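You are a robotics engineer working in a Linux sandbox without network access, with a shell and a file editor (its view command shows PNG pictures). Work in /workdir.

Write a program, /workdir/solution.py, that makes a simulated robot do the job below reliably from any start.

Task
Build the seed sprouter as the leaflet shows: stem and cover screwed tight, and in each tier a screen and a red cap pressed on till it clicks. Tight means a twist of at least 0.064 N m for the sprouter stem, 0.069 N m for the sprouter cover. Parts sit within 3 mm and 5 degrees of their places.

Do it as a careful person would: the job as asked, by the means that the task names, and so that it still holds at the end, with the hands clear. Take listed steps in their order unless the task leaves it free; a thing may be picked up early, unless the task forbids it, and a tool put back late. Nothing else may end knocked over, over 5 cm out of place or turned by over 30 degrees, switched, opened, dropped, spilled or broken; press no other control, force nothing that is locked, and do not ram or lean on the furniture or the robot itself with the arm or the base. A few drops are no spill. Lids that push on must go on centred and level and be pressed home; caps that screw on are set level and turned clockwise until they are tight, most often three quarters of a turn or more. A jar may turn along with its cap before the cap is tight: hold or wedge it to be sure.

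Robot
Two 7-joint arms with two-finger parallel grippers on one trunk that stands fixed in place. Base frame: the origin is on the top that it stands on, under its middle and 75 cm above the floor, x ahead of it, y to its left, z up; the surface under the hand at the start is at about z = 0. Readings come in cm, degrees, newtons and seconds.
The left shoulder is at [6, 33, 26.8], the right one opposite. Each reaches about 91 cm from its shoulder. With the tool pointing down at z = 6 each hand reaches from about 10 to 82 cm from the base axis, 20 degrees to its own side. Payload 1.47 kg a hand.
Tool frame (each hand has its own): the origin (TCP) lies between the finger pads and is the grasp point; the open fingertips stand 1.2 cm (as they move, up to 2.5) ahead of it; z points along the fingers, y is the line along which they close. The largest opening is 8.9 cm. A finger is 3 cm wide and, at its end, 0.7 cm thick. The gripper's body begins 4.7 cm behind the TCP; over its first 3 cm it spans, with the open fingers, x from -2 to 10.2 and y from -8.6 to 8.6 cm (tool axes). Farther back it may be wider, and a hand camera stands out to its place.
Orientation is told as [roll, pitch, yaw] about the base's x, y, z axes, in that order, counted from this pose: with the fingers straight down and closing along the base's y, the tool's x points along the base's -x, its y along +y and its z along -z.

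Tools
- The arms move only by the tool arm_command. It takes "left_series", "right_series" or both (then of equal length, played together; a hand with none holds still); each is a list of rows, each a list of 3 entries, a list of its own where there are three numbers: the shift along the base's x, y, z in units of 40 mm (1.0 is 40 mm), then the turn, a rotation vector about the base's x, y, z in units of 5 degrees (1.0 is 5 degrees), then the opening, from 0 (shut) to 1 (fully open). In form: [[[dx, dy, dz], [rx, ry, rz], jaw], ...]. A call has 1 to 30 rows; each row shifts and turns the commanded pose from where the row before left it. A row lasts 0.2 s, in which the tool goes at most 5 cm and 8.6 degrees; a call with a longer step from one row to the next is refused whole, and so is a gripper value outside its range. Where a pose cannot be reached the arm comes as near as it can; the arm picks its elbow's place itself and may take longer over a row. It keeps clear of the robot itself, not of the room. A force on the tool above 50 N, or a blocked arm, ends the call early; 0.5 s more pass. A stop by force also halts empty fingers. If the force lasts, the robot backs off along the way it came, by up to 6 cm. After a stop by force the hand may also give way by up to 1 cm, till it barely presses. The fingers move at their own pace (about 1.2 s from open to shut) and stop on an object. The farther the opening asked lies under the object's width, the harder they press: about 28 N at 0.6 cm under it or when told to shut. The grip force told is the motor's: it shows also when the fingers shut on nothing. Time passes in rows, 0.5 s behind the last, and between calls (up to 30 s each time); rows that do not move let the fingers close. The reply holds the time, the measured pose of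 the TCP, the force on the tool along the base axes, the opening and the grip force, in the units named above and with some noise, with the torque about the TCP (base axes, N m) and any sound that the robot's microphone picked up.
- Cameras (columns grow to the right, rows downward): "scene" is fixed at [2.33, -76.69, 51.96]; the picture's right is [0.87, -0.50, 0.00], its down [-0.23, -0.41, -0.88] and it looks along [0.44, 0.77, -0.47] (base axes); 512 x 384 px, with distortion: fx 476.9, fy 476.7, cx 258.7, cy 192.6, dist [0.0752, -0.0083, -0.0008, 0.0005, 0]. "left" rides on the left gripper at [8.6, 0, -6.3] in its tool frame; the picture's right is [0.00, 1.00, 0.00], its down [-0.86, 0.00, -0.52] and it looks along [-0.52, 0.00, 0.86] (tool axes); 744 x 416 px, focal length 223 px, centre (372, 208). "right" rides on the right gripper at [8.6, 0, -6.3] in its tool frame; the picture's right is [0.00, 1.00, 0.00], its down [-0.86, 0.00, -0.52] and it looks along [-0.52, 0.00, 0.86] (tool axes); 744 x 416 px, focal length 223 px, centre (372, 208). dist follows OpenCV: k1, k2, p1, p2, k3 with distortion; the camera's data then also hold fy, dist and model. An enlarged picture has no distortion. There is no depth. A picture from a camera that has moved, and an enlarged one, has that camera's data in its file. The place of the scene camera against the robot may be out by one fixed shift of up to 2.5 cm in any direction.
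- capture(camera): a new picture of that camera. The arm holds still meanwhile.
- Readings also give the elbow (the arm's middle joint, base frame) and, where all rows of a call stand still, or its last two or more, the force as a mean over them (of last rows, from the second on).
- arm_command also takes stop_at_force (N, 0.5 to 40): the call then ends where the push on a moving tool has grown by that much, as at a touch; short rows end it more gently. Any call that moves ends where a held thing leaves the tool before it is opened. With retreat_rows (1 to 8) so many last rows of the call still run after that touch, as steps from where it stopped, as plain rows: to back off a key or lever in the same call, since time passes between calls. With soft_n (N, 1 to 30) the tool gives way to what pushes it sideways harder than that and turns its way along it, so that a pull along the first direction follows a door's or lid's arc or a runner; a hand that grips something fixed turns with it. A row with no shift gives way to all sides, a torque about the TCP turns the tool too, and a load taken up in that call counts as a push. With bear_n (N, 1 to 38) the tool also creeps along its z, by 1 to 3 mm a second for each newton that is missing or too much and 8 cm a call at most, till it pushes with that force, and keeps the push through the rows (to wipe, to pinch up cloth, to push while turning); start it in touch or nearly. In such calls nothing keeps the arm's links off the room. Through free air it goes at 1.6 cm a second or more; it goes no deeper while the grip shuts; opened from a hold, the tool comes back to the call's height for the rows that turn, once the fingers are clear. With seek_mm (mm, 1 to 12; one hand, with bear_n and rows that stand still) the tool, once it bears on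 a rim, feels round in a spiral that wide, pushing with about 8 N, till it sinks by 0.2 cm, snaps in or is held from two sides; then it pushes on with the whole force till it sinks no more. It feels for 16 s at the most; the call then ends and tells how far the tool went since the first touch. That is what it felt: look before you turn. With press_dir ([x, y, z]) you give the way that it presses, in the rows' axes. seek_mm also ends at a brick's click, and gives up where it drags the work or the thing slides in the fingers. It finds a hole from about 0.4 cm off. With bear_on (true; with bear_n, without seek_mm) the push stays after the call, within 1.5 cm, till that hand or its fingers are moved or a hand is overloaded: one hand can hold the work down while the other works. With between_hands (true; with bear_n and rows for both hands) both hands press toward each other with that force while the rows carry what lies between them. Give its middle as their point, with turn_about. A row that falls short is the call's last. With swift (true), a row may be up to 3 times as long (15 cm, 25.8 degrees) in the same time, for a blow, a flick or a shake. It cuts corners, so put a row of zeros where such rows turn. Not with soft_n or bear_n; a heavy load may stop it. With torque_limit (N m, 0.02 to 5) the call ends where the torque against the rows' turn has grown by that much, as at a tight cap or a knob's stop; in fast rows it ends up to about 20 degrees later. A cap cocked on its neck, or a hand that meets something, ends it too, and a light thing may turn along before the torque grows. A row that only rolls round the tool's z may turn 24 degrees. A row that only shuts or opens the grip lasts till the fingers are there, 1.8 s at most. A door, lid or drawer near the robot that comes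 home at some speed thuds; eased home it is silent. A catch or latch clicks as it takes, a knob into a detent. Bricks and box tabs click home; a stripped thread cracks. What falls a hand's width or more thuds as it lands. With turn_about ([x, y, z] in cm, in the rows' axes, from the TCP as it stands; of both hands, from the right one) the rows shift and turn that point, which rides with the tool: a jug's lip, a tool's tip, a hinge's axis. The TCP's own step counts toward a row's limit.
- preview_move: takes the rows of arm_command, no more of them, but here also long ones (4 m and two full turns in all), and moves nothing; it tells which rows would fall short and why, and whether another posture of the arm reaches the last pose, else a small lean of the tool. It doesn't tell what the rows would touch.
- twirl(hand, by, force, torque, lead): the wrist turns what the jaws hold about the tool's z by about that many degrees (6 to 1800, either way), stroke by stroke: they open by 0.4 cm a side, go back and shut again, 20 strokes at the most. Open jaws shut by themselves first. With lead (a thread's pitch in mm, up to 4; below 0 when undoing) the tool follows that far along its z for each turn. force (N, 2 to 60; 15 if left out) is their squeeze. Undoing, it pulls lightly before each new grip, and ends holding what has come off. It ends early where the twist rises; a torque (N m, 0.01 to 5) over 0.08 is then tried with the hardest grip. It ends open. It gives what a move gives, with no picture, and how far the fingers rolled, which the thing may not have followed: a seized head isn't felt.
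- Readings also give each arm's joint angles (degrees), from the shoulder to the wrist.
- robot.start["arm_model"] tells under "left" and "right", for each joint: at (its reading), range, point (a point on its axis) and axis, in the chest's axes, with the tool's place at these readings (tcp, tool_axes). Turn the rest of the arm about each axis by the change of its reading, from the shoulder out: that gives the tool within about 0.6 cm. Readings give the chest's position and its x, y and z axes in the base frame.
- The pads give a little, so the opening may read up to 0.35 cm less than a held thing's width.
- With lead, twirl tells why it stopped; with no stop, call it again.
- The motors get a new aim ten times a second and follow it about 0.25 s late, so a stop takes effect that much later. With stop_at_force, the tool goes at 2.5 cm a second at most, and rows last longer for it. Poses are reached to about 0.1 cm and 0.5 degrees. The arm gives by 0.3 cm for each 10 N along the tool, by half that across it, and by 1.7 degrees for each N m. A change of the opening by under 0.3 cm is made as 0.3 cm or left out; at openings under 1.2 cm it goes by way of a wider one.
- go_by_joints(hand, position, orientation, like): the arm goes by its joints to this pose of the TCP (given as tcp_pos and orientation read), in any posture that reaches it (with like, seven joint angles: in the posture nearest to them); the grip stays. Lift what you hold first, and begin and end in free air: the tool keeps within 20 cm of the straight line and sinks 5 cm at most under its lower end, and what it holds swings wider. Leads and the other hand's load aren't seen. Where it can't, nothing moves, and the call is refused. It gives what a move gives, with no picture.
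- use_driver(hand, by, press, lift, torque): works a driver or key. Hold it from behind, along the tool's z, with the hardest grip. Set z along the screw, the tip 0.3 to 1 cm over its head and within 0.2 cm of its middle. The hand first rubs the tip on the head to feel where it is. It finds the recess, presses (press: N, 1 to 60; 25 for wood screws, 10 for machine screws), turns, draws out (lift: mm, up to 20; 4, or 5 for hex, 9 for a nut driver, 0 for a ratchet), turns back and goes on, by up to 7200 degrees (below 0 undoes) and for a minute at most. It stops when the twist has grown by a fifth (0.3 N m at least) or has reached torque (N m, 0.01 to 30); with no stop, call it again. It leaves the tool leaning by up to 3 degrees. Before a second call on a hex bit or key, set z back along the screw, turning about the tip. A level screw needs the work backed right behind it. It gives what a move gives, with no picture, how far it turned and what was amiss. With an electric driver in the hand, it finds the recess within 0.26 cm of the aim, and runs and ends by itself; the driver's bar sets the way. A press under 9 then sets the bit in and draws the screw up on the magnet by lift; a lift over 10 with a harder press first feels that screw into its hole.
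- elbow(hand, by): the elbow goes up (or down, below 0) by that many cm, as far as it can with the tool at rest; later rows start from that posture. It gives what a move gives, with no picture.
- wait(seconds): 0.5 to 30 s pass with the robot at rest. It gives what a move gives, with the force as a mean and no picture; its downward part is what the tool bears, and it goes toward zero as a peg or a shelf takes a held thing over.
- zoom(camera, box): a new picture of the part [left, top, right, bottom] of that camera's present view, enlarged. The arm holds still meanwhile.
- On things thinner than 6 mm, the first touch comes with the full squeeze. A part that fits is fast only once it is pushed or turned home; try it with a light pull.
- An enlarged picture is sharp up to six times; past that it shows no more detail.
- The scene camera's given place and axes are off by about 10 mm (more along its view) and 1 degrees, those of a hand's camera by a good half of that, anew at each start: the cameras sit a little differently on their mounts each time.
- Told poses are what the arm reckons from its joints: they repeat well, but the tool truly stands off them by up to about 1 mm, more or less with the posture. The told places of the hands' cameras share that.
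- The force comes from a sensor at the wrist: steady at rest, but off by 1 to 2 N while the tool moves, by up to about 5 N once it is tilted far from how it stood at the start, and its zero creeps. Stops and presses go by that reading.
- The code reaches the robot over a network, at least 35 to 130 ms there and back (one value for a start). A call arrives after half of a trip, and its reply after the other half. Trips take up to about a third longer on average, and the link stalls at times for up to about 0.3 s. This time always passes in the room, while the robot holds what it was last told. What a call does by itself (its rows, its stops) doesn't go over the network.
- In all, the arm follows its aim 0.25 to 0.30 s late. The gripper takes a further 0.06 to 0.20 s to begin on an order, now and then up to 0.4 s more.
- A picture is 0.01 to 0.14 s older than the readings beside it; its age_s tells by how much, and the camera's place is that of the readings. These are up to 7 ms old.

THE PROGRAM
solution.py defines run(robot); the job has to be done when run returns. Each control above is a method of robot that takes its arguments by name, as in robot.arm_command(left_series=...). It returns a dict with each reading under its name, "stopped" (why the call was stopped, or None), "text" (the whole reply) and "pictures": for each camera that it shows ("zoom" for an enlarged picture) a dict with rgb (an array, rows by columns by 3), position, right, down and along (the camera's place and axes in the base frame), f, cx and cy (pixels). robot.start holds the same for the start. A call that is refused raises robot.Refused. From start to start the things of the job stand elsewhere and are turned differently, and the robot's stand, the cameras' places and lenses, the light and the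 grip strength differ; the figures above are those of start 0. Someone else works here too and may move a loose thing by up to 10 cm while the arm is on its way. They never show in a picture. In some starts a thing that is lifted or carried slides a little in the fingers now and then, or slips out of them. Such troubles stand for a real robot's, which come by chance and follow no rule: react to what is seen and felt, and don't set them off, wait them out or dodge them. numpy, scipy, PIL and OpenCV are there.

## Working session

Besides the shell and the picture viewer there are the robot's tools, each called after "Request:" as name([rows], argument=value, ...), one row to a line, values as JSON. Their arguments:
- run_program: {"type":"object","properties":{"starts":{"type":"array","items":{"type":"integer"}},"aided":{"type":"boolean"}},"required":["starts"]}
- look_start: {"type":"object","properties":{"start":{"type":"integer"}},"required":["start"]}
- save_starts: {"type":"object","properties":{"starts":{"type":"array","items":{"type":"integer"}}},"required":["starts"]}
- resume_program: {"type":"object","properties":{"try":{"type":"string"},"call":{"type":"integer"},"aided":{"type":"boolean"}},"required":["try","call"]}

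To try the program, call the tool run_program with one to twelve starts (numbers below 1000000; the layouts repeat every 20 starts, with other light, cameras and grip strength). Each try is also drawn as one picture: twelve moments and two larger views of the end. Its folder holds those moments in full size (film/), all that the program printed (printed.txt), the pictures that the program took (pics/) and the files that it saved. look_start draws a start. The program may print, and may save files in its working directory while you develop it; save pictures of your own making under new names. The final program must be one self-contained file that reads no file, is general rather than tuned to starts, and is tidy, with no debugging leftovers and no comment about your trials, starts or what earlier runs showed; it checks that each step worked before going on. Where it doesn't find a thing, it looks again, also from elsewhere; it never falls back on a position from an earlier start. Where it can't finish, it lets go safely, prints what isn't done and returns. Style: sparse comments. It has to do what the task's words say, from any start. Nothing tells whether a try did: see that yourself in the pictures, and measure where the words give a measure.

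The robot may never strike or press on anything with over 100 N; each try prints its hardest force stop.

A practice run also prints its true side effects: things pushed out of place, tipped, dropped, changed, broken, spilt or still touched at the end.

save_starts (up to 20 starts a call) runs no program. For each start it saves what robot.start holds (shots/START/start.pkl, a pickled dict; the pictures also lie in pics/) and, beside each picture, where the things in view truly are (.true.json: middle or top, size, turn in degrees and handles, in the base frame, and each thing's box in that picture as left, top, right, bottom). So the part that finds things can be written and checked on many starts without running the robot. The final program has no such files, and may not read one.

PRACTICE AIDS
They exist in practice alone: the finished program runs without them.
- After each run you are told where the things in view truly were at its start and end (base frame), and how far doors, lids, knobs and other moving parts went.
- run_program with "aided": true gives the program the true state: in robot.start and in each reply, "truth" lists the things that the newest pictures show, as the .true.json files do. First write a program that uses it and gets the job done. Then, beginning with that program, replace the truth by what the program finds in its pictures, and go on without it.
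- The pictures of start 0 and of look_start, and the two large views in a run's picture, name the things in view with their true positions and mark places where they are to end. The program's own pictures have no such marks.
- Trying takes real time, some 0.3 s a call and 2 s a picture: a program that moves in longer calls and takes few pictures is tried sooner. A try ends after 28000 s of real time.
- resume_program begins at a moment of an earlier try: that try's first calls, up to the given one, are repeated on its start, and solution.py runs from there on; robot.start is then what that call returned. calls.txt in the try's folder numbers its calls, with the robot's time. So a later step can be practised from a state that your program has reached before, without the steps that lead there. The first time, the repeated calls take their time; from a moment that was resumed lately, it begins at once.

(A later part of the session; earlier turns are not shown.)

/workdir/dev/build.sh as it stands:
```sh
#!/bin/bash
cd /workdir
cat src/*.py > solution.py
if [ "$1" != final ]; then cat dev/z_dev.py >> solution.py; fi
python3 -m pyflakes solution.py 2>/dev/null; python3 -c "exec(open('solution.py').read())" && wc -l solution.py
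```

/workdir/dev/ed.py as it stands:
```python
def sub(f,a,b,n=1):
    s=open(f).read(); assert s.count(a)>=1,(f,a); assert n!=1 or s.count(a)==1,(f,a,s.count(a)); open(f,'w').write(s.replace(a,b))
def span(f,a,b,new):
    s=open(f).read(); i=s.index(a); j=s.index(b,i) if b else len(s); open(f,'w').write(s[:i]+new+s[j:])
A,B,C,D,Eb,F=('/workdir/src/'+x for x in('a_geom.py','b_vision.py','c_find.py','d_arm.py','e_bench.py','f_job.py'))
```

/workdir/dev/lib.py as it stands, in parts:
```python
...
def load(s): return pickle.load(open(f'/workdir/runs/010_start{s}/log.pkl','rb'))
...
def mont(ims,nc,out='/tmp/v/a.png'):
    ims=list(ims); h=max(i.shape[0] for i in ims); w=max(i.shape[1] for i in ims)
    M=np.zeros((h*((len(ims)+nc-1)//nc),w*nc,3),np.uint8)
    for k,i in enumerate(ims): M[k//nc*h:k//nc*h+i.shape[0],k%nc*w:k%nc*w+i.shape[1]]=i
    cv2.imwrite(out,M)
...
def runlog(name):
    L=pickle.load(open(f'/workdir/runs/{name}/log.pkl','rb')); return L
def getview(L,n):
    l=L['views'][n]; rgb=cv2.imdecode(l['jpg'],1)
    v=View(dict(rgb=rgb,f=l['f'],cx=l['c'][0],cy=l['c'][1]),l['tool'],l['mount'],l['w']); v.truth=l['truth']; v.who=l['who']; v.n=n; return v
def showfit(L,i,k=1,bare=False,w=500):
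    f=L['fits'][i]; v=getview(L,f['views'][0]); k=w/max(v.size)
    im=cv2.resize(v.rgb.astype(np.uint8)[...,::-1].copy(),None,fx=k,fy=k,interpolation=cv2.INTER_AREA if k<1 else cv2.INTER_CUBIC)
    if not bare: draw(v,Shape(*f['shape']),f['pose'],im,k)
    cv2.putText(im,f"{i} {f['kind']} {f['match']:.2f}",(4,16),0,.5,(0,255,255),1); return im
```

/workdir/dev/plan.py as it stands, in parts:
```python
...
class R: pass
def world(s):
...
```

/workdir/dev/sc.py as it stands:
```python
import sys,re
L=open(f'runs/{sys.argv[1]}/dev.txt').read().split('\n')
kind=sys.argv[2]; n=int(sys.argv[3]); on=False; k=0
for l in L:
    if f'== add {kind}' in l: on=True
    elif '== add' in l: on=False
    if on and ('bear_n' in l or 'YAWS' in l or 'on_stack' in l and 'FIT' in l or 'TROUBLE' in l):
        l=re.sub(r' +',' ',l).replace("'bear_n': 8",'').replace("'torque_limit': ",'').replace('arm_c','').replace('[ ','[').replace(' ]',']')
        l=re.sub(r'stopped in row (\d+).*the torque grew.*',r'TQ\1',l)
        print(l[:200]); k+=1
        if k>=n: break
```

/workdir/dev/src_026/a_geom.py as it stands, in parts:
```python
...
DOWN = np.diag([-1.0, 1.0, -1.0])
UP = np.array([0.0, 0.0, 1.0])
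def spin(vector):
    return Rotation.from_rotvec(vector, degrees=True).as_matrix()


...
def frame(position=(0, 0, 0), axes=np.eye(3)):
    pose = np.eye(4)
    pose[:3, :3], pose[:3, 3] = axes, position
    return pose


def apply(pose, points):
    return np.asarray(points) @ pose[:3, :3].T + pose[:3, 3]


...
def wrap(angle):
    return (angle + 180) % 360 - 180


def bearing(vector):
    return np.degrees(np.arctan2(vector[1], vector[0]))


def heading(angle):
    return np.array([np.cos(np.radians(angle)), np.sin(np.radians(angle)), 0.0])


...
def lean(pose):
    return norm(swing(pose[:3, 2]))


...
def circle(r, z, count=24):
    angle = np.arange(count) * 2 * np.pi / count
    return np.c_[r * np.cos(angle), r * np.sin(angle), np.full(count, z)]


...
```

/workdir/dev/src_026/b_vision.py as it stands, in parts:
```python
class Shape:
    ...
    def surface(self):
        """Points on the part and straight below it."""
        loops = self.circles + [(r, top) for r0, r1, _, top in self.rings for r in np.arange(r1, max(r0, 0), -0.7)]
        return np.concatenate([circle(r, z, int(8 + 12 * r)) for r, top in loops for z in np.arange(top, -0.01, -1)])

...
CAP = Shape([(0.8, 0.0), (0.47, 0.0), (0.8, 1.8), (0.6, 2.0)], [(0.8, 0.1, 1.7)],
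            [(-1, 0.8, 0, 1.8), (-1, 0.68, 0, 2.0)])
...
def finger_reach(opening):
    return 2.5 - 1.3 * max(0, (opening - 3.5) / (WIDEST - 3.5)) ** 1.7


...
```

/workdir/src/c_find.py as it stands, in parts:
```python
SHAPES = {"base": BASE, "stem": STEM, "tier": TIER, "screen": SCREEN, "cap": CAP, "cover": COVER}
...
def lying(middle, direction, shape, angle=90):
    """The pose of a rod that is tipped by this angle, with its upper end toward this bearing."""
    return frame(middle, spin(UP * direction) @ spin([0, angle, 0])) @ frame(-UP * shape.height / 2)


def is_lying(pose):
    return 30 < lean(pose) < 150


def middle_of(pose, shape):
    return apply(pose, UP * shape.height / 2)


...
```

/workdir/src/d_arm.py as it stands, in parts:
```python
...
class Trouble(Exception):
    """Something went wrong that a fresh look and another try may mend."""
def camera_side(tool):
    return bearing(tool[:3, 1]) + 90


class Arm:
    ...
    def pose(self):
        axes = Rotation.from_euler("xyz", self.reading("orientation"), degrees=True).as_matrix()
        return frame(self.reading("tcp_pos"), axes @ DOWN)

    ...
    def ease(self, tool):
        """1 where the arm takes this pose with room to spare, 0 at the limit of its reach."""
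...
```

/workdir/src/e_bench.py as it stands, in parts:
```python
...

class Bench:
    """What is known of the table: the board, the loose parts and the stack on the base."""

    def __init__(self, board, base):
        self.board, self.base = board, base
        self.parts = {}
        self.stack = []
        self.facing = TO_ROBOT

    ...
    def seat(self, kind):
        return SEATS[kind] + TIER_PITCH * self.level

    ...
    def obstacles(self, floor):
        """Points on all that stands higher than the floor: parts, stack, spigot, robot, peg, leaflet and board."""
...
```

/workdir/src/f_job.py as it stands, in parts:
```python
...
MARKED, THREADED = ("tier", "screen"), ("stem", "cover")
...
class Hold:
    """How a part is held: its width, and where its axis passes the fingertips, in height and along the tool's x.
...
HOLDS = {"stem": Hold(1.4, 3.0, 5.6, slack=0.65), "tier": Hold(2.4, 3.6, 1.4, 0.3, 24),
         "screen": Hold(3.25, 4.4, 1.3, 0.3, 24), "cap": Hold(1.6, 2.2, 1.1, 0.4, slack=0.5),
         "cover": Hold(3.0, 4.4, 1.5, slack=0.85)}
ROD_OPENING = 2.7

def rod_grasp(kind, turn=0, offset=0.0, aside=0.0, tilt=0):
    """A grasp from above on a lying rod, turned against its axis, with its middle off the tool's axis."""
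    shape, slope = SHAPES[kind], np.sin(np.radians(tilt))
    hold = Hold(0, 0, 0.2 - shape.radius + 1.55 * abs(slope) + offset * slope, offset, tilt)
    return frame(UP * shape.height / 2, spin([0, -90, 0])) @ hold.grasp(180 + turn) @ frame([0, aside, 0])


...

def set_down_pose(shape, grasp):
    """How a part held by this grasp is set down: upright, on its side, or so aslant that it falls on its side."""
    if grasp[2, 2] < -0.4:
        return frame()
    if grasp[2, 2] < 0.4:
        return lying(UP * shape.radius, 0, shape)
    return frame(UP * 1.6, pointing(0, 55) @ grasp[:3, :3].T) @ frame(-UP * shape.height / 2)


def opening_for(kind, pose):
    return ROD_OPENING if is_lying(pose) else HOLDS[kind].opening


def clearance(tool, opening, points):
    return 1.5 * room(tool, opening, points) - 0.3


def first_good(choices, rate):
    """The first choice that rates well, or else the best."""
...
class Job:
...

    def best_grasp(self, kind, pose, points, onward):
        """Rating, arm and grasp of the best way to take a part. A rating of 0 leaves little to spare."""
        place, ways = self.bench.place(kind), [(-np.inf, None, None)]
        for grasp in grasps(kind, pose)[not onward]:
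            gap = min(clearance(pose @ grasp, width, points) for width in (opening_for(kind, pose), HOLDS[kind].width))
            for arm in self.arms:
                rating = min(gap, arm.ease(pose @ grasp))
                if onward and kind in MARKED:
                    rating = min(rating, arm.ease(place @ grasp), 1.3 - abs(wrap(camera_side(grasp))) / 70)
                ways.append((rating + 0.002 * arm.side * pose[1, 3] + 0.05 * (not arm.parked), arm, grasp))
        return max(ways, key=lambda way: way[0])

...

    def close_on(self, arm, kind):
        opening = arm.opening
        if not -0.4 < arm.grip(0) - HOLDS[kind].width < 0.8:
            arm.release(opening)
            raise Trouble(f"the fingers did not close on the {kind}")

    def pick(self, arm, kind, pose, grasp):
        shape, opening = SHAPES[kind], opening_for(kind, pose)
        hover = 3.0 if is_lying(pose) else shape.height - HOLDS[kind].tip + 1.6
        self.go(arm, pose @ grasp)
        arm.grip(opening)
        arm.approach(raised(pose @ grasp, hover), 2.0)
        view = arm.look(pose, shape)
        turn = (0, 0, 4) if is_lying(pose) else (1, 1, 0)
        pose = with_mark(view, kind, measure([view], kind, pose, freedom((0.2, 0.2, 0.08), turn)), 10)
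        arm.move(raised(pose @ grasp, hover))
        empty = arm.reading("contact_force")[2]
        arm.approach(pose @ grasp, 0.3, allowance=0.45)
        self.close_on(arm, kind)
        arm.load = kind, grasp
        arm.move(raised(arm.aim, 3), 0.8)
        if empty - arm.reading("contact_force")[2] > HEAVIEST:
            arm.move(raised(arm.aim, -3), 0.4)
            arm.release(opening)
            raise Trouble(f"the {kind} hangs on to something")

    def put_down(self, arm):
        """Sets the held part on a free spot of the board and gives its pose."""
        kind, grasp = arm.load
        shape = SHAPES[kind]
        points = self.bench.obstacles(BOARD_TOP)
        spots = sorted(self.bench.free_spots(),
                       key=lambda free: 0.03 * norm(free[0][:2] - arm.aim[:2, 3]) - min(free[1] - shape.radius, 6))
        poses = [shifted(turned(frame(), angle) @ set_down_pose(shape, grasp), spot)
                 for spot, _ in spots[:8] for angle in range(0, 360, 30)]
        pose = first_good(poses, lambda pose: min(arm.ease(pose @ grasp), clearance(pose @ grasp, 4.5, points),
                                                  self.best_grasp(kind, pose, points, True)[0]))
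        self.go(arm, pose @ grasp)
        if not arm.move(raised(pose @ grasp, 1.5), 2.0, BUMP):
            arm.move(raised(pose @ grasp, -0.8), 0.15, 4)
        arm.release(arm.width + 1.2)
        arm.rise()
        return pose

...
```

```bash
cd /workdir; grep -B8 "REFUSED" runs/029_start43/dev.txt | cut -c1-170 | head -12; grep -E "INJECT|== (pick|put_down|hand_over|insert)|TROUBLE|locate_cap" runs/029_start52/dev.txt | awk '/INJECT \(.flip/{f=1} f' | cut -c1-150 | head -32
python3 - <<'E'
exec(open('dev/ed.py').read())
span(F,'def rod_grasp','def set_down_pose','''def rod_grasp(kind, turn=0, offset=0.0, aside=0.0, tilt=0, up=0.0):
    """A grasp from above on a lying rod, turned against its axis, with its middle off the tool's axis."""
    shape, slope = SHAPES[kind], np.sin(np.radians(tilt))
    hold = Hold(0, 0, up + 0.2 - shape.radius + 1.55 * abs(slope) + offset * slope, offset, tilt)
    return frame(UP * shape.height / 2, spin([0, -90, 0])) @ hold.grasp(180 + turn) @ frame([0, aside, 0])


def leading_grasps(kind, pose):
    """The grasps that lead on to a part's place."""
    hold = HOLDS[kind]
    if lean(pose) > 120:
        return []
    if is_lying(pose):
        return [rod_grasp(kind, offset=hold.tip - SHAPES[kind].height / 2 - 1.7)]
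    return [hold.grasp(side) for side in (range(-75, 76, 5) if kind in MARKED else range(0, 360, 15))]


def moving_grasps(kind, pose):
    """Sets of grasps that only serve to move a part to a better spot, the surest first."""
    hold, shape = HOLDS[kind], SHAPES[kind]
    if is_lying(pose):
        flat = inv(pose) @ lying(middle_of(pose, shape) - 0.3 * UP, bearing(pose[:3, 2]), shape)
        flat = flat if lean(pose) > 120 else frame()
        shifts = [(offset, tilt) for tilt in (0, -15, 15) for offset in (0, -0.6, 0.6, -1.2, 1.2) if offset * tilt <= 0]
        yield [flat @ rod_grasp(kind, turn, 1.3 * offset, aside, tilt)
               for turn in (180, 0) for aside in (0, -0.3, 0.3) for offset, tilt in shifts]
        for up in (0, 0.95) * (kind == "cap"):
            yield [flat @ rod_grasp(kind, turn, offset, 0, tilt, up)
                   for turn in range(90, 450, 15) for offset, tilt in shifts]
    elif lean(pose) > 90:
        hold = Hold(0, 0, hold.tip, tilt=-15)
        yield [frame(UP * shape.height, DOWN) @ hold.grasp(side) for side in range(0, 360, 15)]
    else:
        yield [hold.grasp(side) for side in range(0, 360, 15)]


''')
span(F,'def opening_for','def clearance','''def opening_for(kind, pose, grasp):
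    askew = abs(grasp[2, 1])
    return ROD_OPENING + 1.8 * askew * (1 - askew) if is_lying(pose) else HOLDS[kind].opening


''')
span(F,'    def best_grasp','    def close_on','''    def best_grasp(self, kind, pose, points, grasps, onward):
        """Rating, arm and grasp of the best way to take a part. A rating of 0 leaves little to spare."""
        place, ways = self.bench.place(kind), [(-np.inf, None, None)]
        for grasp in grasps:
            widths = opening_for(kind, pose, grasp), HOLDS[kind].width
            gap = min(clearance(pose @ grasp, width, points) for width in widths)
            for arm in self.arms:
                rating = min(gap, arm.ease(pose @ grasp))
                if onward and kind in MARKED:
                    rating = min(rating, arm.ease(place @ grasp), 1.3 - abs(wrap(camera_side(grasp))) / 70)
                ways.append((rating + 0.002 * arm.side * pose[1, 3] + 0.05 * (not arm.parked), arm, grasp))
        return max(ways, key=lambda way: way[0])

    def choose_grasp(self, kind, pose):
        """The arm and grasp for a part, and whether they lead on to its place."""
        points, ways = self.bench.obstacles(apply(pose, SHAPES[kind].surface())[:, 2].min()), []
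        for rank, grasps in enumerate([leading_grasps(kind, pose), *moving_grasps(kind, pose)]):
            ways.append(self.best_grasp(kind, pose, points, grasps, rank == 0) + (rank,))
            if ways[-1][0] > 0.15:
                break
        rating, arm, grasp, rank = max(ways, key=lambda way: way[0] - 0.1 * way[3])
        if rating < -0.35:
            raise Trouble(f"no way to grasp the {kind} was found")
        return arm, grasp, rank == 0

''')
sub(F,'shape, opening = SHAPES[kind], opening_for(kind, pose)','shape, opening = SHAPES[kind], opening_for(kind, pose, grasp)')
sub(F,'''        pose = first_good(poses, lambda pose: min(arm.ease(pose @ grasp), clearance(pose @ grasp, 4.5, points),
                                                  self.best_grasp(kind, pose, points, True)[0]))
''','''        pose = first_good(poses, lambda pose: min(
            arm.ease(pose @ grasp), clearance(pose @ grasp, 4.5, points),
            self.best_grasp(kind, pose, points, leading_grasps(kind, pose) or [grasp], True)[0]))
''')
E
dev/build.sh; cat > dev/intier.py <<'E'
import time,collections
exec(open('/workdir/dev/plan.py').read().split('for s in range(20)')[0])
r=R(); r.start=pickle.load(open(f'/workdir/shots/3/start.pkl','rb')); j=Job(r); j.bench=be=world(3); be.parts={k:[] for k in HOLDS}
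rng=np.random.default_rng(1)
def valid(p,level):
    pts=apply(p,np.concatenate([circle(.8,z) for z in (0,.5,1,1.5,1.8)]))-be.base[:3,3]
    rr=norm(pts[:,:2],axis=1); sp=apply(inv(p),be.place('cap')[:3,3]+UP*.8)
    return rr.min()>1.63 and rr.max()<5.25 and not(-.3<sp[2]<2.3 and norm(sp[:2])<1.1)
for level in range(3):
    be.stack=['stem']+['tier','screen','cap']*level+['tier','screen']; out=[]; t0=time.time()
    while len(out)<14:
        p=lying(be.base[:3,3]+rng.uniform(2.3,4.5)*heading(180+rng.normal()*45)+UP*(be.seat('cap')+.8),rng.uniform(0,360),CAP)
        if not valid(p,level): continue
        pts=be.obstacles(p[2,3]-.8)
        out.append('/'.join('%.1f'%j.best_grasp('cap',p,pts,g,False)[0] for g in moving_grasps('cap',p)))
    print(level,' '.join(out),round(time.time()-t0))
E
python3 dev/intier.py
```

```text
 175  363.5   l arm_c 10 {'stop_at_force': 7} [40.01 -8.85  6.89] [   0.   -15.  -137.1] F [-0.3 -0.3 -0.2] w 2.69
 176  363.5 FIT 31 pick cap v [38] m 0.62 d [-0.02 -0.04 -0.04] turn 0.2 err [-0.05 -0.05 -0.05] true [39.6, -9.3, 1.7] yaw 133.0 tilt 90
 177  364.6   l arm_c 2  [39.98 -8.95  6.79] [   0.   -15.  -137.1] F [-0.5 -0.2  0. ] w 2.69
 178  367.6   l arm_c 12 {'stop_at_force': 7} [40.03 -8.94  3.87] [   0.   -15.  -137.1] F [-0.2 -0.5  0.3] w 2.69
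 179  368.8   l arm_c 1  [40.02 -8.94  3.86] [   0.   -15.  -137.1] F [-0.3 -0.4 -0.1] w 1.61
 180  370.4   l arm_c 5  [40.01 -8.9   6.89] [   0.   -15.  -137.1] F [-0.3 -0.4 -0.4] w 1.61
 180  370.4 == put_down left
 181  373.1   l arm_c 8  [40.01 -8.85 23.  ] [   0.   -15.1 -137. ] F [-0.6 -0.5 -0.3] w 1.61
 182  373.1 REFUSED go_by_joints go_by_joints was refused: it found no way there; nothing moved
 183  375.5   l go_by 0  [38.   22.07 29.93] [  0.    0.1 159.8] F [-0.1 -0.1 -0.3] w 1.61 q [ 19. -28.  -0. 131.  -0.  76.  -1.]
 184  375.5 REFUSED go_by_joints go_by_joints was refused: it found no way there; nothing moved
 157  333.4 INJECT ('flip', 'cap', 0)
 157  333.4 == pick left cap
 166  358.2 == put_down left
 186  409.9   -> locate_cap v [43, 44] lean 180 dir -82.4 err [ 0.14 -0.06 -0.12] true [31.3, -12.8, 1.9] yaw 0.0 tilt 180
 186  409.9 == pick right cap
 194  430.3 == put_down right
 205  459.1   -> locate_cap v [46, 47] lean 90 dir -30.6 err [ 0.13  0.02 -0.07] true [30.5, -12.1, 1.7] yaw 62.0 tilt 89
 205  459.1 == pick right cap
 213  478.4 == hand_over right
 227  513.5 == insert left
 252  562.1 == pick left tier
 260  583.5 == insert left
 280  621.2 == pick right screen
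 288  639.8 INJECT ('screen', 1) 12 0
 305  678.9 == pick right screen
 313  696.0 == insert right
 333  730.8   -> locate_cap v [72, 73] lean 90 dir 9.5 err [ 0.1   0.02 -0.17] true [38.7, -15.1, 1.7] yaw 99.0 tilt 90
 333  730.8 INJECT ('flip', 'cap', 1)
 333  730.8 == pick left cap
 342  754.8 == put_down left
 362  808.7   -> locate_cap v [79, 80] lean 90 dir 0.2 err [ 0.11 -0.01 -0.05] true [36.1, -15.5, 1.7] yaw 90.0 tilt 90
 362  808.7 == pick left cap
 371  833.4 == hand_over left
 385  868.4 == insert right
 412  916.8 == pick left tier
 420  934.1 == insert left
 438  967.2 == pick right screen
 446  986.7 == insert right
 465 1016.3   -> locate_cap v [99, 100] lean 90 dir -85.1 err [ 0.17 -0.03  0.13] true [22.7, -24.6, 0.8] yaw -175.0 tilt 90
 465 1016.3 == pick right cap
 473 1034.9 == put_down right
 484 1059.8   -> locate_cap v [102, 103] lean 90 dir 179.9 err [-0.04  0.04 -0.22] true [31.1, -25.6, 1.7] yaw 90.0 tilt 90
1590 solution.py
0 -0.5/-0.7/-0.1 -0.6/-0.6/-0.4 -0.8/-0.3/-0.2 -0.9/-0.4/-0.2 -0.7/-0.4/-0.1 -1.6/-0.3/-0.2 -0.6/-0.2/-0.2 -0.7/-0.4/-0.1 -0.8/-0.3/-0.2 -1.6/-0.2/-0.2 -0.4/-0.1/-0.1 -0.9/-0.7/-0.0 -0.4/-0.5/-0.3 -0.5/-0.4/-0.2 17
1 -1.2/-0.7/-0.2 -0.2/-0.2/-0.2 -0.3/-0.2/-0.2 -0.7/-0.7/-0.2 -0.8/-0.7/-0.2 -0.7/-0.3/-0.3 -0.7/-0.7/-0.2 -0.3/-0.3/-0.2 -1.0/-0.6/-0.3 -0.8/-0.3/-0.2 -1.2/-0.2/-0.2 -0.7/-0.7/-0.1 -0.8/-0.6/-0.2 -0.8/-0.7/-0.2 14
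2 -0.7/-0.7/-0.3 -0.7/-0.5/-0.3 -0.3/-0.6/-0.1 -0.5/-0.4/-0.3 -0.8/-0.2/-0.2 -0.6/-0.6/-0.2 -0.7/-0.7/-0.2 -1.0/-0.0/-0.0 -0.7/-0.7/-0.3 -0.9/-0.3/-0.2 -0.5/-0.6/-0.1 -0.7/-0.7/-0.2 -0.8/-0.7/-0.2 -0.3/-0.2/-0.2 11
```

```bash
cd /workdir; python3 - <<'E'
exec(open('dev/ed.py').read())
sub(F,'''            widths = opening_for(kind, pose, grasp), HOLDS[kind].width
            gap = min(clearance(pose @ grasp, width, points) for width in widths)
''','''            hand = pose @ grasp, opening_for(kind, pose, grasp), points
            gap = -1 if is_lying(pose) and pinches(*hand) else clearance(*hand)
''')
sub(Eb,'''class Bench:''','''def pinches(tool, opening, points):
    """Whether one of these points lies between the fingers."""
    return (np.abs(apply(inv(tool), points)) < [1.3, opening / 2, finger_reach(opening)]).all(1).any()


class Bench:''')
span(F,'        shifts = [(offset, tilt)','    elif lean(pose) > 90','''        yield [flat @ rod_grasp(kind, turn, offset, aside, tilt) for turn in (180, 0) for tilt in (0, -15, 15)
               for aside in (0, -0.3, 0.3) for offset in (0, -1.1, 1.1, -1.6, 1.6) if offset * tilt <= 0]
        for up in (0, 0.95) * (kind == "cap"):
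            yield [flat @ rod_grasp(kind, turn, offset, up=up)
                   for turn in range(90, 450, 15) for offset in sorted(np.arange(-1.4, 1.5, 0.2), key=abs)]
''')
E
dev/build.sh; python3 dev/intier.py
```

```text
1594 solution.py
0 -0.5/-0.7/-0.0 -0.6/-0.6/-0.2 -0.9/-0.1/-0.0 -0.9/-0.1/-0.1 -0.9/0.0/0.0 -0.9/-0.3/-0.1 -0.9/-0.0/-0.0 -0.9/-0.4/-0.0 -0.9/-0.3/-0.0 -0.9/-0.9/0.0 -0.7/-0.0/-0.0 -0.9/-0.7/-0.0 -0.6/-0.2/-0.1 -0.5/0.0/0.1 5
1 -0.9/-0.9/-0.1 -0.2/-0.2/-0.0 -0.2/0.1/0.1 -0.8/-0.9/-0.1 -0.9/-0.8/-0.0 -0.7/-0.2/-0.2 -0.9/-0.9/-0.0 0.0/-0.0/-0.0 -0.9/-0.6/-0.2 -0.9/-0.3/-0.1 -0.9/0.1/0.1 -0.7/-0.9/-0.0 -0.9/-0.7/-0.0 -0.9/-0.9/-0.0 4
2 -0.9/-0.9/-0.0 -0.9/-0.2/-0.1 -0.5/-0.6/-0.0 -0.5/-0.3/-0.2 -0.9/-0.1/-0.1 -0.9/-0.9/-0.1 -0.7/-0.7/-0.2 -0.9/-0.0/-0.0 -0.9/-0.9/-0.1 -0.9/-0.3/-0.0 -0.5/-0.6/-0.1 -0.9/-0.7/-0.1 -0.9/-0.7/-0.0 -0.2/-0.1/-0.1 4
```

```bash
cd /workdir; cat dev/z_inject.py >> solution.py; echo "INJECT = {('over','cap',0): (0.5,0.5,1), ('over','cap',1): (0.2,-0.7,1), ('over','cap',2): (-0.3,0.8,1), ('cover',3): (8, 0), ('over','cover',3): (0.2,0.1,0)}; STOP_AFTER = 99" >> solution.py; python3 -c "exec(open('solution.py').read())"
```

```text
(no output)
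```

Request:
run_program(starts=[54,55,56], aided=true)

```text
start 54: the program ran to its end; ended at 1523 s after 702 calls; force stops 0; side effects: none; picture: runs/030_start54/film.png
truly, at the start (base frame, cm): sprouter tier middle [47.5, 15.5, 2.4], turned -90.0 degrees; seed screen middle [47.5, -15.0, 2.0], turned -90.0 degrees; sprouter tier middle [47.5, 30.0, 2.4], turned -90.0 degrees; seed screen middle [45.9, -32.0, 2.0], turned -3.0 degrees; sprouter tier middle [32.0, 31.9, 2.4], turned 51.0 degrees; seed screen middle [26.2, -29.0, 2.0], turned 65.0 degrees; sprouter stem middle [49.5, 0.0, 6.0], turned -90.0 degrees; siphon cap middle [21.4, -10.9, 0.8], turned 77.0 degrees; siphon cap middle [21.1, -1.6, 0.8], turned -94.0 degrees; siphon cap middle [38.7, -20.1, 1.7], turned 117.0 degrees; sprouter cover middle [32.5, 15.5, 2.5], turned -90.0 degrees; sprouter leaflet middle [67.3, -4.2, 13.3], turned -89.0 degrees; sprouter work board middle [40.0, 0.0, 1.1], turned -90.0 degrees; sprouter base middle [35.0, 0.0, 3.0], turned -90.0 degrees
truly, at the end (base frame, cm): sprouter tier middle [35.1, 0.0, 5.4], turned -91.0 degrees; seed screen middle [35.1, 0.1, 5.3], turned -91.0 degrees; sprouter tier middle [35.1, 0.0, 11.4], turned -89.0 degrees; seed screen middle [35.1, 0.1, 11.3], turned -89.0 degrees; sprouter tier middle [35.1, 0.1, 8.4], turned -89.0 degrees; seed screen middle [35.2, 0.1, 8.3], turned -85.0 degrees; sprouter stem middle [35.1, 0.0, 9.0], turned -54.0 degrees; siphon cap middle [31.5, 0.1, 5.5], turned -23.0 degrees; siphon cap middle [56.0, 3.2, 1.0], turned 96.0 degrees; siphon cap middle [31.5, 0.0, 8.5], turned -109.0 degrees; sprouter cover middle [32.5, 15.5, 2.5], turned -90.0 degrees
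Looking again: injected slip.
Looking again: stopped in row 6 (right hand): the held thing left the tool; the commanded pose is now the measured one.
Looking again: injected slip.
Looking again: the fingers did not close on the cap.
The cap is not home yet.
Looking again: the cap is not where it was expected.
Looking again: the cap is not where it was expected.
Looking again: the cap is not where it was expected.
Looking again: the cap is not where it was expected.
Looking again: the cap is not where it was expected.
Looking again: the cap is not where it was expected.
Looking again: the cap is not where it was expected.
Stopped: the cap could not be fitted. Not fitted: cap, cover.
calls 702 pics 172 cpu 135 t 1523.0

start 55: the program ran to its end; ended at 924 s after 383 calls; force stops 0; side effects: none; picture: runs/030_start55/film.png
truly, at the start (base frame, cm): sprouter tier middle [45.7, 15.2, 2.4], turned -96.0 degrees; seed screen middle [50.5, -16.0, 2.0], turned 0.0 degrees; sprouter tier middle [44.0, 31.2, 2.4], turned 147.0 degrees; seed screen middle [44.2, -28.1, 2.0], turned 3.0 degrees; sprouter tier middle [28.9, 32.3, 2.4], turned -88.0 degrees; seed screen middle [26.2, -31.7, 2.0], turned -84.0 degrees; sprouter stem middle [49.5, 0.0, 6.0], turned -90.0 degrees; siphon cap middle [25.1, -1.6, 1.7], turned 164.0 degrees; siphon cap middle [29.5, -23.8, 1.7], turned 32.0 degrees; siphon cap middle [54.7, -23.6, 1.7], turned -29.0 degrees; sprouter cover middle [25.2, 16.8, 2.5], turned -126.0 degrees; sprouter base middle [35.0, 0.0, 3.0], turned -90.0 degrees; sprouter work board middle [40.0, 0.0, 1.1], turned -90.0 degrees; sprouter leaflet middle [67.6, -4.3, 13.3], turned -90.0 degrees; orange t-shirt middle [73.6, 29.3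, 3.2], its own corners (two of the hem, then the upper outer ends) [[75.0, 21.1, 0.2], [73.2, 27.9, 0.2], [83.9, 33.9, 0.1], [66.1, 23.6, 0.1]], the middle of its top edge [76.1, 37.0, 0.6], 19% lying open
truly, at the end (base frame, cm): sprouter tier middle [34.6, 1.2, 5.4], turned -76.0 degrees; seed screen middle [34.6, 1.3, 5.3], turned -76.0 degrees; sprouter tier middle [44.0, 31.2, 2.4], turned 147.0 degrees; seed screen middle [44.2, -28.1, 2.0], turned 3.0 degrees; sprouter tier middle [28.9, 32.3, 2.4], turned -88.0 degrees; seed screen middle [26.2, -31.7, 2.0], turned -84.0 degrees; sprouter stem middle [34.5, 1.1, 9.0], turned -117.0 degrees; siphon cap middle [31.3, 3.5, 5.3], turned 177.0 degrees; siphon cap middle [29.5, -23.7, 1.7], turned 94.0 degrees; siphon cap middle [54.7, -23.8, 1.7], turned -100.0 degrees; sprouter cover middle [25.2, 16.8, 2.5], turned -126.0 degrees
Looking again: the cap is not where it was expected.
Looking again: injected slip.
Looking again: the cap is not where it was expected.
Looking again: the cap is not where it was expected.
Looking again: the cap is not where it was expected.
Looking again: the cap is not where it was expected.
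Looking again: the cap is not where it was expected.
Stopped: the cap could not be fitted. Not fitted: cap, tier, screen, cap, tier, screen, cap, cover.
calls 383 pics 103 cpu 83 t 923.6

start 56: the program ran to its end; ended at 808 s after 368 calls; force stops 0; side effects: none; picture: runs/030_start56/film.png
truly, at the start (base frame, cm): sprouter tier middle [44.3, 17.9, 2.4], turned 88.0 degrees; seed screen middle [47.5, -15.0, 2.0], turned -90.0 degrees; sprouter tier middle [55.3, 34.4, 2.4], turned -63.0 degrees; seed screen middle [50.9, -26.8, 2.0], turned 82.0 degrees; sprouter tier middle [28.9, 32.5, 2.4], turned 8.0 degrees; seed screen middle [16.8, -23.2, 1.1], turned -179.0 degrees; sprouter stem middle [49.5, 0.0, 6.0], turned -90.0 degrees; siphon cap middle [21.6, -12.1, 0.8], turned -65.0 degrees; siphon cap middle [31.0, -24.9, 1.7], turned 176.0 degrees; siphon cap middle [46.3, -1.4, 1.7], turned 133.0 degrees; sprouter cover middle [29.5, 14.1, 2.5], turned -90.0 degrees; sprouter base middle [35.0, 0.0, 3.0], turned -90.0 degrees; sprouter work board middle [40.0, 0.0, 1.1], turned -90.0 degrees; sprouter leaflet middle [67.5, -4.0, 13.3], turned -90.0 degrees
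truly, at the end (base frame, cm): sprouter tier middle [35.1, 0.1, 5.4], turned -88.0 degrees; seed screen middle [35.2, 0.2, 5.3], turned -88.0 degrees; sprouter tier middle [55.4, 34.4, 2.4], turned -63.0 degrees; seed screen middle [50.9, -26.8, 2.0], turned 82.0 degrees; sprouter tier middle [28.9, 32.5, 2.4], turned 8.0 degrees; seed screen middle [16.8, -23.2, 1.1], turned -179.0 degrees; sprouter stem middle [35.2, 0.1, 9.0], turned -131.0 degrees; siphon cap middle [21.6, -12.1, 0.8], turned -65.0 degrees; siphon cap middle [31.0, -24.9, 1.7], turned 176.0 degrees; siphon cap middle [32.6, 3.1, 5.3], turned -1.0 degrees; sprouter cover middle [29.5, 14.1, 2.5], turned -90.0 degrees
Looking again: injected slip.
Looking again: the cap is not where it was expected.
Looking again: no way to grasp the cap was found.
Looking again: the cap is not where it was expected.
Looking again: the cap is not where it was expected.
Looking again: the cap is not where it was expected.
Looking again: the cap is not where it was expected.
Stopped: the cap could not be fitted. Not fitted: cap, tier, screen, cap, tier, screen, cap, cover.
calls 368 pics 101 cpu 95 t 808.1
```

```bash
cd /workdir; for r in 54 55 56; do echo "#### $r"; grep -E "INJECT|== (pick|put_down|hand_over|insert|click|on_stack|add cap|take_hold)|TROUBLE|locate_cap|FIT.* cap " runs/030_start$r/dev.txt | awk '/add cap/{f=1} f' | grep -vE "(tier|screen)" | sed -E 's/ +/ /g; s/\[ /[/g' | cut -c1-140 | (if [ $r = 54 ]; then tail -42 | head -34; else head -24; fi); done
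```

```text
#### 54
 406 865.8 == hand_over right
 413 885.3 FIT 62 hand_over cap v [88] m 0.76 d [-0.03 -0.2 0.01] turn 0.3 err [-0.04 -0.07 0.04] true [50.0, -0.2, 9.9] yaw -109.0 tilt 45
 420 899.6 == insert left
 426 914.4 INJECT ('over', 'cap', 1)
 430 920.2 TROUBLE insert injected slip
 442 940.2 == on_stack cap
 445 952.7 FIT 65 on_stack cap v [95] m 0.40 d [-0.17 -0.37 0.14] turn 0.9 err [-0.72 2.47 0.29] true [32.0, -2.8, 8.3] yaw 27.0 tilt 87
 450 961.0 -> locate_cap v [96, 97] lean 90 dir -64.7 err [-0.09 0.11 0.03] true [32.0, -2.8, 8.3] yaw 27.0 tilt 87
 450 961.0 == pick left cap
 454 974.0 FIT 66 pick cap v [98] m 0.51 d [-0.01 -0.1 0.03] turn 1.7 err [-0.07 0.02 0.06] true [32.0, -2.8, 8.3] yaw 27.0 tilt 87
 458 981.1 TROUBLE pick the fingers did not close on the cap
 469 1000.0 == on_stack cap
 473 1016.9 FIT 68 on_stack cap v [104] m 0.36 d [-0.04 0.11 -0.08] turn 1.5 err [-0.14 0.09 2.92] true [31.5, 0.1, 5.5] yaw -23.0 tilt 0
 477 1021.7 -> locate_cap v [105, 106] lean 90 dir -44.3 err [-0.04 0.05 -0.04] true [35.1, -4.1, 8.3] yaw 45.0 tilt 89
 477 1021.7 == pick left cap
 481 1035.5 FIT 69 pick cap v [107] m 0.37 d [0.03 -0.07 0.01] turn 0.7 err [-0.02 -0.04 -0.03] true [35.1, -4.1, 8.3] yaw 45.0 tilt 89
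 485 1042.5 == put_down left
 496 1072.6 -> locate_cap v [108, 109] lean 90 dir 61.6 err [-0.03 0.08 -0.06] true [30.9, -12.8, 1.7] yaw 150.0 tilt 89
 496 1072.6 == pick left cap
 501 1089.0 FIT 70 pick cap v [110] m 0.53 d [0.04 0.12 -0.01] turn 0.7 err [0.02 0.19 -0.07] true [30.9, -12.8, 1.7] yaw 150.0 tilt 89
 505 1096.2 == hand_over left
 512 1118.9 FIT 71 hand_over cap v [111] m 0.80 d [0.08 0.52 -0.26] turn 0.5 err [-0.02 -0. 0.07] true [50.1, 0.6, 9.6] yaw -18.0 tilt 45
 519 1132.9 == insert right
 526 1147.1 FIT 73 in_hand cap v [113] m 0.90 d [-0.07 0.06 -0.46] turn 1.0 err [-0.04 0.08 0.06] true [31.4, 0.0, 11.5] yaw -114.0 tilt 0
 528 1154.4 == click_cap right
 531 1159.4 == on_stack cap right
 536 1168.3 FIT 75 on_stack cap v [115] m 0.92 d [0.01 0.01 0.09] turn 0.0 err [-0.04 0.05 0.08] true [31.5, -0.4, 8.5] yaw -109.0 tilt 0
 536 1168.3 == take_hold cap
 542 1186.2 == click_cap right
 544 1188.8 == on_stack cap right
 549 1197.7 FIT 77 on_stack cap v [117] m 0.92 d [-0.01 -0.07 0.1 ] turn 0.1 err [-0.08 0.03 0.05] true [31.5, 0.0, 8.5] yaw -109.0 tilt 0
 561 1226.5 == insert left
 587 1277.9 == insert right
 602 1308.8 == add cap
#### 55
 182 490.7 == add cap
 187 499.4 -> locate_cap None
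 201 529.7 -> locate_cap v [46, 47] lean 90 dir 137.6 err [0.04 -0.06 -0.03] true [22.4, -0.7, 0.8] yaw -133.0 tilt 89
 201 529.7 == pick right cap
 205 542.7 FIT 35 pick cap v [48] m 0.67 d [0.07 -0.02 -0.08] turn 0.2 err [0.1 -0.08 -0.1 ] true [22.4, -0.7, 0.8] yaw -133.0 tilt 89
 209 550.1 == put_down right
 220 577.7 -> locate_cap v [49, 50] lean 90 dir 0.6 err [0.08 -0.01 -0.17] true [31.1, -12.9, 1.7] yaw 89.0 tilt 89
 220 577.7 == pick left cap
 225 595.9 FIT 36 pick cap v [51] m 0.55 d [0.04 0.09 0.1 ] turn 0.0 err [0.12 0.08 -0.07] true [31.1, -12.9, 1.7] yaw 89.0 tilt 89
 229 603.3 == hand_over left
 236 627.0 FIT 37 hand_over cap v [52] m 0.75 d [0. -0.04 -0.07] turn 1.2 err [-0. -0.06 -0.03] true [50.0, 0.1, 9.9] yaw -20.0 tilt 44
 243 640.8 == insert right
 249 656.4 INJECT ('over', 'cap', 0)
 253 662.5 TROUBLE insert injected slip
 266 684.2 == on_stack cap
 270 696.3 FIT 40 on_stack cap v [59] m 0.46 d [-0.34 0.19 -0.19] turn 0.7 err [-0.6 -3.01 0.03] true [31.3, 3.5, 5.3] yaw 177.0 tilt 90
 274 699.9 -> locate_cap v [60, 61] lean 90 dir 86.9 err [0.03 0. -0.04] true [31.3, 3.5, 5.3] yaw 177.0 tilt 90
 274 699.9 == pick left cap
 278 712.2 FIT 41 pick cap v [62] m 0.28 d [-0.05 0.03 -0.06] turn 0.8 err [-0. 0.04 -0.1 ] true [31.3, 3.5, 5.3] yaw 177.0 tilt 90
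 278 712.2 TROUBLE pick the cap is not where it was expected
 289 727.6 == on_stack cap
 293 741.0 FIT 43 on_stack cap v [68] m 0.39 d [-0.34 0.22 0.15] turn 0.6 err [-0.58 -2.96 0.38] true [31.3, 3.5, 5.3] yaw 177.0 tilt 90
 297 744.8 -> locate_cap v [69, 70] lean 90 dir 86.8 err [0.03 0. -0.04] true [31.3, 3.5, 5.3] yaw 177.0 tilt 90
 297 744.8 == pick left cap
#### 56
 166 358.2 == add cap
 170 362.9 -> locate_cap v [36, 37] lean 90 dir 42.6 err [0.04 -0.06 -0.04] true [46.3, -1.4, 1.7] yaw 133.0 tilt 90
 170 362.9 == pick left cap
 175 380.8 FIT 31 pick cap v [38] m 0.84 d [-0.05 -0.01 0.01] turn 0.3 err [-0.01 -0.07 -0.03] true [46.3, -1.4, 1.7] yaw 133.0 tilt 90
 179 388.2 == put_down left
 190 417.7 -> locate_cap v [39, 40] lean 90 dir 179.1 err [-0.08 -0.08 -0.08] true [46.0, -9.7, 1.7] yaw -90.0 tilt 90
 190 417.7 == pick right cap
 194 430.3 FIT 32 pick cap v [41] m 0.65 d [-0.03 0.02 0.08] turn 0.5 err [-0.11 -0.07 0.01] true [46.0, -9.7, 1.7] yaw -90.0 tilt 90
 198 437.5 == hand_over right
 205 456.4 FIT 33 hand_over cap v [42] m 0.76 d [-0.02 0.03 -0.01] turn 1.4 err [0.06 -0.05 0.02] true [49.9, 0.0, 9.9] yaw -104.0 tilt 45
 212 470.3 == insert left
 218 485.8 INJECT ('over', 'cap', 0)
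 222 491.4 TROUBLE insert injected slip
 234 513.0 == on_stack cap
 237 525.9 FIT 36 on_stack cap v [49] m 0.46 d [0.41 0.03 0.01] turn 0.5 err [-0.63 -3.17 0.17] true [32.6, 3.1, 5.3] yaw -1.0 tilt 88
 242 534.6 -> locate_cap v [50, 51] lean 90 dir 89.9 err [-0.01 0.01 -0.09] true [32.6, 3.1, 5.3] yaw -1.0 tilt 88
 242 534.6 == pick left cap
 246 546.6 FIT 37 pick cap v [52] m 0.25 d [-0. 0.04 0.04] turn 0.0 err [-0.02 0.05 -0.05] true [32.6, 3.1, 5.3] yaw -1.0 tilt 88
 246 546.6 TROUBLE pick the cap is not where it was expected
 257 564.6 == on_stack cap
 260 577.7 FIT 39 on_stack cap v [58] m 0.32 d [-0.37 -0.07 0.08] turn 0.5 err [-1.44 -3.25 0.28] true [32.6, 3.1, 5.3] yaw -1.0 tilt 88
 264 581.8 -> locate_cap v [59, 60] lean 90 dir 90.8 err [0.02 -0.04 0.14] true [32.6, 3.1, 5.3] yaw -1.0 tilt 88
 274 600.0 == on_stack cap
 277 610.9 FIT 41 on_stack cap v [66] m 0.37 d [-0.25 -0.14 -0.15] turn 1.7 err [-1.32 -3.33 0.06] true [32.6, 3.1, 5.3] yaw -1.0 tilt 88
```

```bash
cd /workdir; grep -E "INJECT|== (pick|put_down|hand_over|insert|click|on_stack|add cap|take_hold)|TROUBLE|locate_cap|FIT.* cap |find_parts" runs/030_start54/dev.txt | tail -26 | sed -E 's/ +/ /g; s/\[ /[/g' | cut -c1-190|head -14; echo; grep -E "TROUBLE|== (pick|put_down)|FIT.*(pick|sight_stack)|TOUCH|stopped" runs/030_start55/dev.txt | tail -22 | sed -E 's/ +/ /g; s/\[ /[/g' | cut -c1-170
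python3 - <<'E'
exec(open('dev/lib.py').read())
M=runlog('030_start54'); seen=None
for l in M['views']:
    c=[(t['centre'],t['tilt']) for t in l['truth'] if t['name']=='siphon cap' and t['centre'][0]>45 and t['centre'][2]<3]
    if c and c!=seen: print(l['call'],c); seen=c
ns=[n for n,l in enumerate(M['views']) if 'sight_cap' in l['who']][-6:]
def im(v,w=400):
    k=w/max(v.size); return cv2.resize(v.rgb.astype(np.uint8)[...,::-1].copy(),None,fx=k,fy=k,interpolation=cv2.INTER_AREA if k<1 else cv2.INTER_CUBIC)
mont([im(getview(M,n)) for n in ns[:3]]+[showfit(runlog('030_start55'),41,w=400),showfit(runlog('030_start56'),37,w=400),showfit(M,len(M['fits'])-1,w=400)],3)
E
```

```text
 536 1168.3 == take_hold cap
 542 1186.2 == click_cap right
 544 1188.8 == on_stack cap right
 549 1197.7 FIT 77 on_stack cap v [117] m 0.92 d [-0.01 -0.07 0.1 ] turn 0.1 err [-0.08 0.03 0.05] true [31.5, 0.0, 8.5] yaw -109.0 tilt 0
 553 1205.4 == pick left tier
 561 1226.5 == insert left
 571 1247.6 == on_stack tier left
 579 1259.2 == pick right screen
 587 1277.9 == insert right
 597 1303.4 == on_stack screen right
 602 1308.8 == add cap
 607 1316.3 -> locate_cap None
 616 1329.7 -> find_parts (array([35.05, 0.04, 0.85]), {'stem': [], 'tier': [], 'screen': [], 'cap': [[56.3, 3.2]], 'cover': [[32.4, 15.6]]})
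 621 1345.0 -> locate_cap None

 253 662.5 TROUBLE insert injected slip
 269 696.3 FIT 39 sight_stack stack v [58] m 0.55 d [-0.04 0.01 0.08] turn 0.1 err [0.04 0.06 0.03] true [34.5, 1.1, 3.0] yaw -76.0 tilt 0
 274 699.9 == pick left cap
 278 712.2 FIT 41 pick cap v [62] m 0.28 d [-0.05 0.03 -0.06] turn 0.8 err [-0. 0.04 -0.1 ] true [31.3, 3.5, 5.3] yaw 177.0 tilt 90
 278 712.2 TROUBLE pick the cap is not where it was expected
 292 741.0 FIT 42 sight_stack stack v [67] m 0.56 d [0.01 0. 0.01] turn 0.0 err [0.05 0.07 0.03] true [34.5, 1.1, 3.0] yaw -76.0 tilt 0
 297 744.8 == pick left cap
 301 757.3 FIT 44 pick cap v [71] m 0.27 d [-0.01 0.03 -0. ] turn 0.7 err [0.03 0.03 -0.05] true [31.3, 3.5, 5.3] yaw 177.0 tilt 90
 301 757.3 TROUBLE pick the cap is not where it was expected
 315 787.7 FIT 45 sight_stack stack v [76] m 0.54 d [0.02 -0.03 -0.02] turn 0.1 err [0.07 0.04 0.01] true [34.5, 1.1, 3.0] yaw -76.0 tilt 0
 320 792.7 == pick left cap
 324 804.0 FIT 47 pick cap v [80] m 0.29 d [-0.03 -0.02 0.05] turn 0.6 err [0.04 0.01 0. ] true [31.3, 3.5, 5.3] yaw 177.0 tilt 90
 324 804.0 TROUBLE pick the cap is not where it was expected
 338 833.3 FIT 48 sight_stack stack v [85] m 0.54 d [0. -0.01 -0.03] turn 0.1 err [0.07 0.03 -0.02] true [34.5, 1.1, 3.0] yaw -76.0 tilt 0
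 343 838.3 == pick left cap
 347 849.7 FIT 50 pick cap v [89] m 0.29 d [-0.07 0.03 -0.01] turn 0.8 err [0.01 0.02 -0.05] true [31.3, 3.5, 5.3] yaw 177.0 tilt 90
 347 849.7 TROUBLE pick the cap is not where it was expected
 361 879.7 FIT 51 sight_stack stack v [94] m 0.49 d [0.08 0.17 0.08] turn 0.8 err [0.13 0.17 0.06] true [34.5, 1.1, 3.0] yaw -76.0 tilt 0
 366 883.5 == pick left cap
 370 896.4 FIT 53 pick cap v [98] m 0.29 d [0.26 -0.31 -0.02] turn 1.2 err [0.33 -0.23 0.41] true [31.3, 3.5, 5.3] yaw 177.0 tilt 90
 370 896.4 TROUBLE pick the cap is not where it was expected
 370 896.4 TROUBLE add the cap could not be fitted
223 [([45.9, 9.6, 1.7], 90)]
254 [([56.0, 3.2, 1.0], 180)]
```

View /tmp/v/a.png

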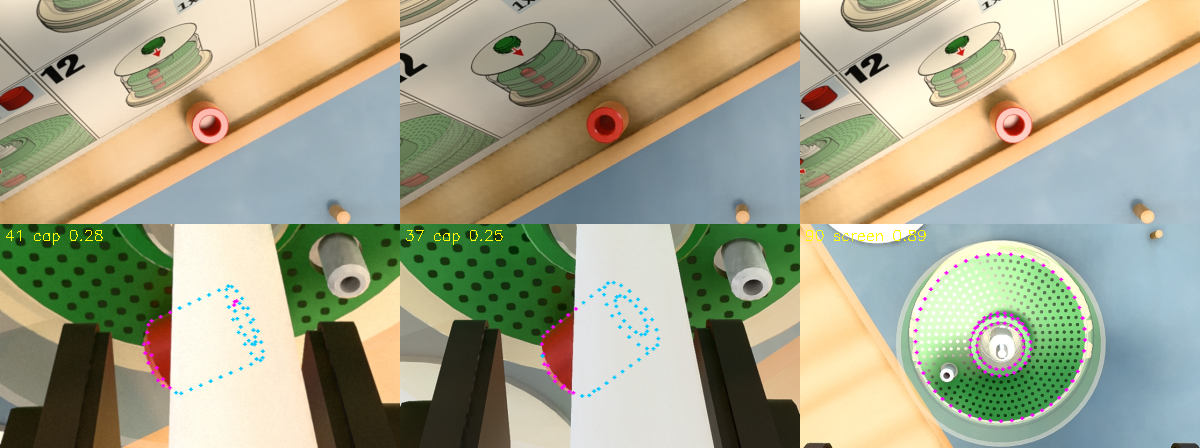

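```bash
cd /workdir; python3 - <<'E'
exec(open('dev/lib.py').read())
M=runlog('030_start55'); seen=None
for l in M['views']:
    c=[(t['centre'][:2],t['yaw']) for t in l['truth'] if t['name']=='sprouter base']
    if c and c!=seen: print(l['call'],l['who'][-3:],c); seen=c
E
grep -E "YAWS" runs/030_start55/dev.txt | cut -c1-220;  python3 dev/sc.py 030_start55 stem 60 | sed -E 's/.* (\{.*\}) \[([^]]*)\] \[([^]]*)\] F \[([^]]*)\] w ([0-9.]+) T \[([^]]*)\](.*)/\1 p[\2] yaw[\3] F[\4] T[\6]\7/' | cut -c1-120 | tail -24
```

```text
3 ['run', 'prepare', 'sweep'] [([35.0, 0.0], -90.0)]
95 ['add', 'install'] [([35.1, 0.0], -90.0)]
156 ['install', 'insert', 'look'] [([34.8, 0.5], -84.0)]
167 ['install', 'insert', 'look'] [([34.7, 0.5], -83.0)]
181 ['add', 'on_stack', 'look'] [([34.5, 1.1], -76.0)]
  54  114.3 YAWS before [('tier', -96.0, 2.4), ('tier', 147.0, 2.4), ('tier', -88.0, 2.4), ('stem', -131.0, 9.3), ('base', -90.0, 3.0)]
  95  217.1 YAWS after [('tier', -96.0, 2.4), ('tier', 147.0, 2.4), ('tier', -88.0, 2.4), ('stem', -132.0, 9.0), ('base', -90.0, 3.0)]
 54 114.3 YAWS before [('tier', -96.0, 2.4), ('tier', 147.0, 2.4), ('tier', -88.0, 2.4), ('stem', -131.0, 9.3), ('base',
{, 0.045} p[35.02 -0.02 12.25] yaw[0. 0.5 94.2] F[-2.6 -2.7 6.7] T[-0.05 -0.02 0.01]
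{, 0.045} p[35. 0.06 12.27] yaw[0. 0.1 125.9] F[-3.2 -0.1 8.] T[-0.09 0.04 0.01]
{, 0.045} p[35.06 -0.03 12.24] yaw[-0.2 0.2 125.7] F[0. -1.4 7.5] T[-0.08 0.08 0.01]
{, 0.045} p[35.09 -0.02 12.16] yaw[-0.2 0.2 125.6] F[-0.5 -0.8 7.6] T[-0.09 0. 0.]
{, 0.045} p[35.12 -0.05 12.25] yaw[-0.1 0.2 125.6] F[-0.8 -1.4 7.8] T[-0.1 0.05 0.]
{, 0.045} p[35.03 0.08 12.27] yaw[0. 0.1 -61.4] F[-0.1 0.6 0.9] T[-0.04 -0.03 -0.04] >> TQ10
{} p[35.06 0.01 12.34] yaw[0.1 0. 0.8] F[-2.4 -0.3 8.7] T[-0.08 0.06 0.06]
{} p[35.06 0.01 12.34] yaw[0.1 0. -2.2] F[-1.6 -0.1 8.7] T[-0.07 0.13 0.07]
{} p[35.06 0.01 12.34] yaw[0.2 0. -5.1] F[-1.5 -0.2 8.6] T[-0.07 0.14 0.08]
{} p[35.06 0.01 12.34] yaw[0.2 0. -8.] F[-1.7 -0.1 8.5] T[-0.07 0.1 0.09]
{} p[35.06 0.01 12.34] yaw[0.2 -0.1 -11.1] F[-1.4 -0.3 8.3] T[-0.06 0.15 0.1]
{} p[35.06 0.01 12.34] yaw[0.2 -0.1 -12.5] F[-1.9 -0.5 8.4] T[-0.04 0.09 0.11]
{} p[35.06 0.01 12.34] yaw[0.2 -0.1 -13.6] F[-1. 0.7 6.4] T[-0.06 0.07 0.1]
{} p[35.06 0.01 12.34] yaw[0.2 -0.1 -14.9] F[-1.9 0. 8.5] T[-0.1 0.08 0.11]
{} p[35.06 0.01 12.34] yaw[0.2 -0.1 -16.] F[-1.6 0.4 8.5] T[-0.14 0.12 0.11]
{} p[35.06 0.02 12.34] yaw[0.2 -0.3 -17.] F[-1.9 0. 8.6] T[-0.11 0.02 0.21]
 95 217.1 YAWS after [('tier', -96.0, 2.4), ('tier', 147.0, 2.4), ('tier', -88.0, 2.4), ('stem', -132.0, 9.0), ('base', 
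 102 226.5 FIT 17 on_stack stem v [23] m 0.80 d [0.02 0.01 0.07] turn 0.1 err [0.02 0.01 0.08] true [35.1, 0.0, 9.0] yaw
```

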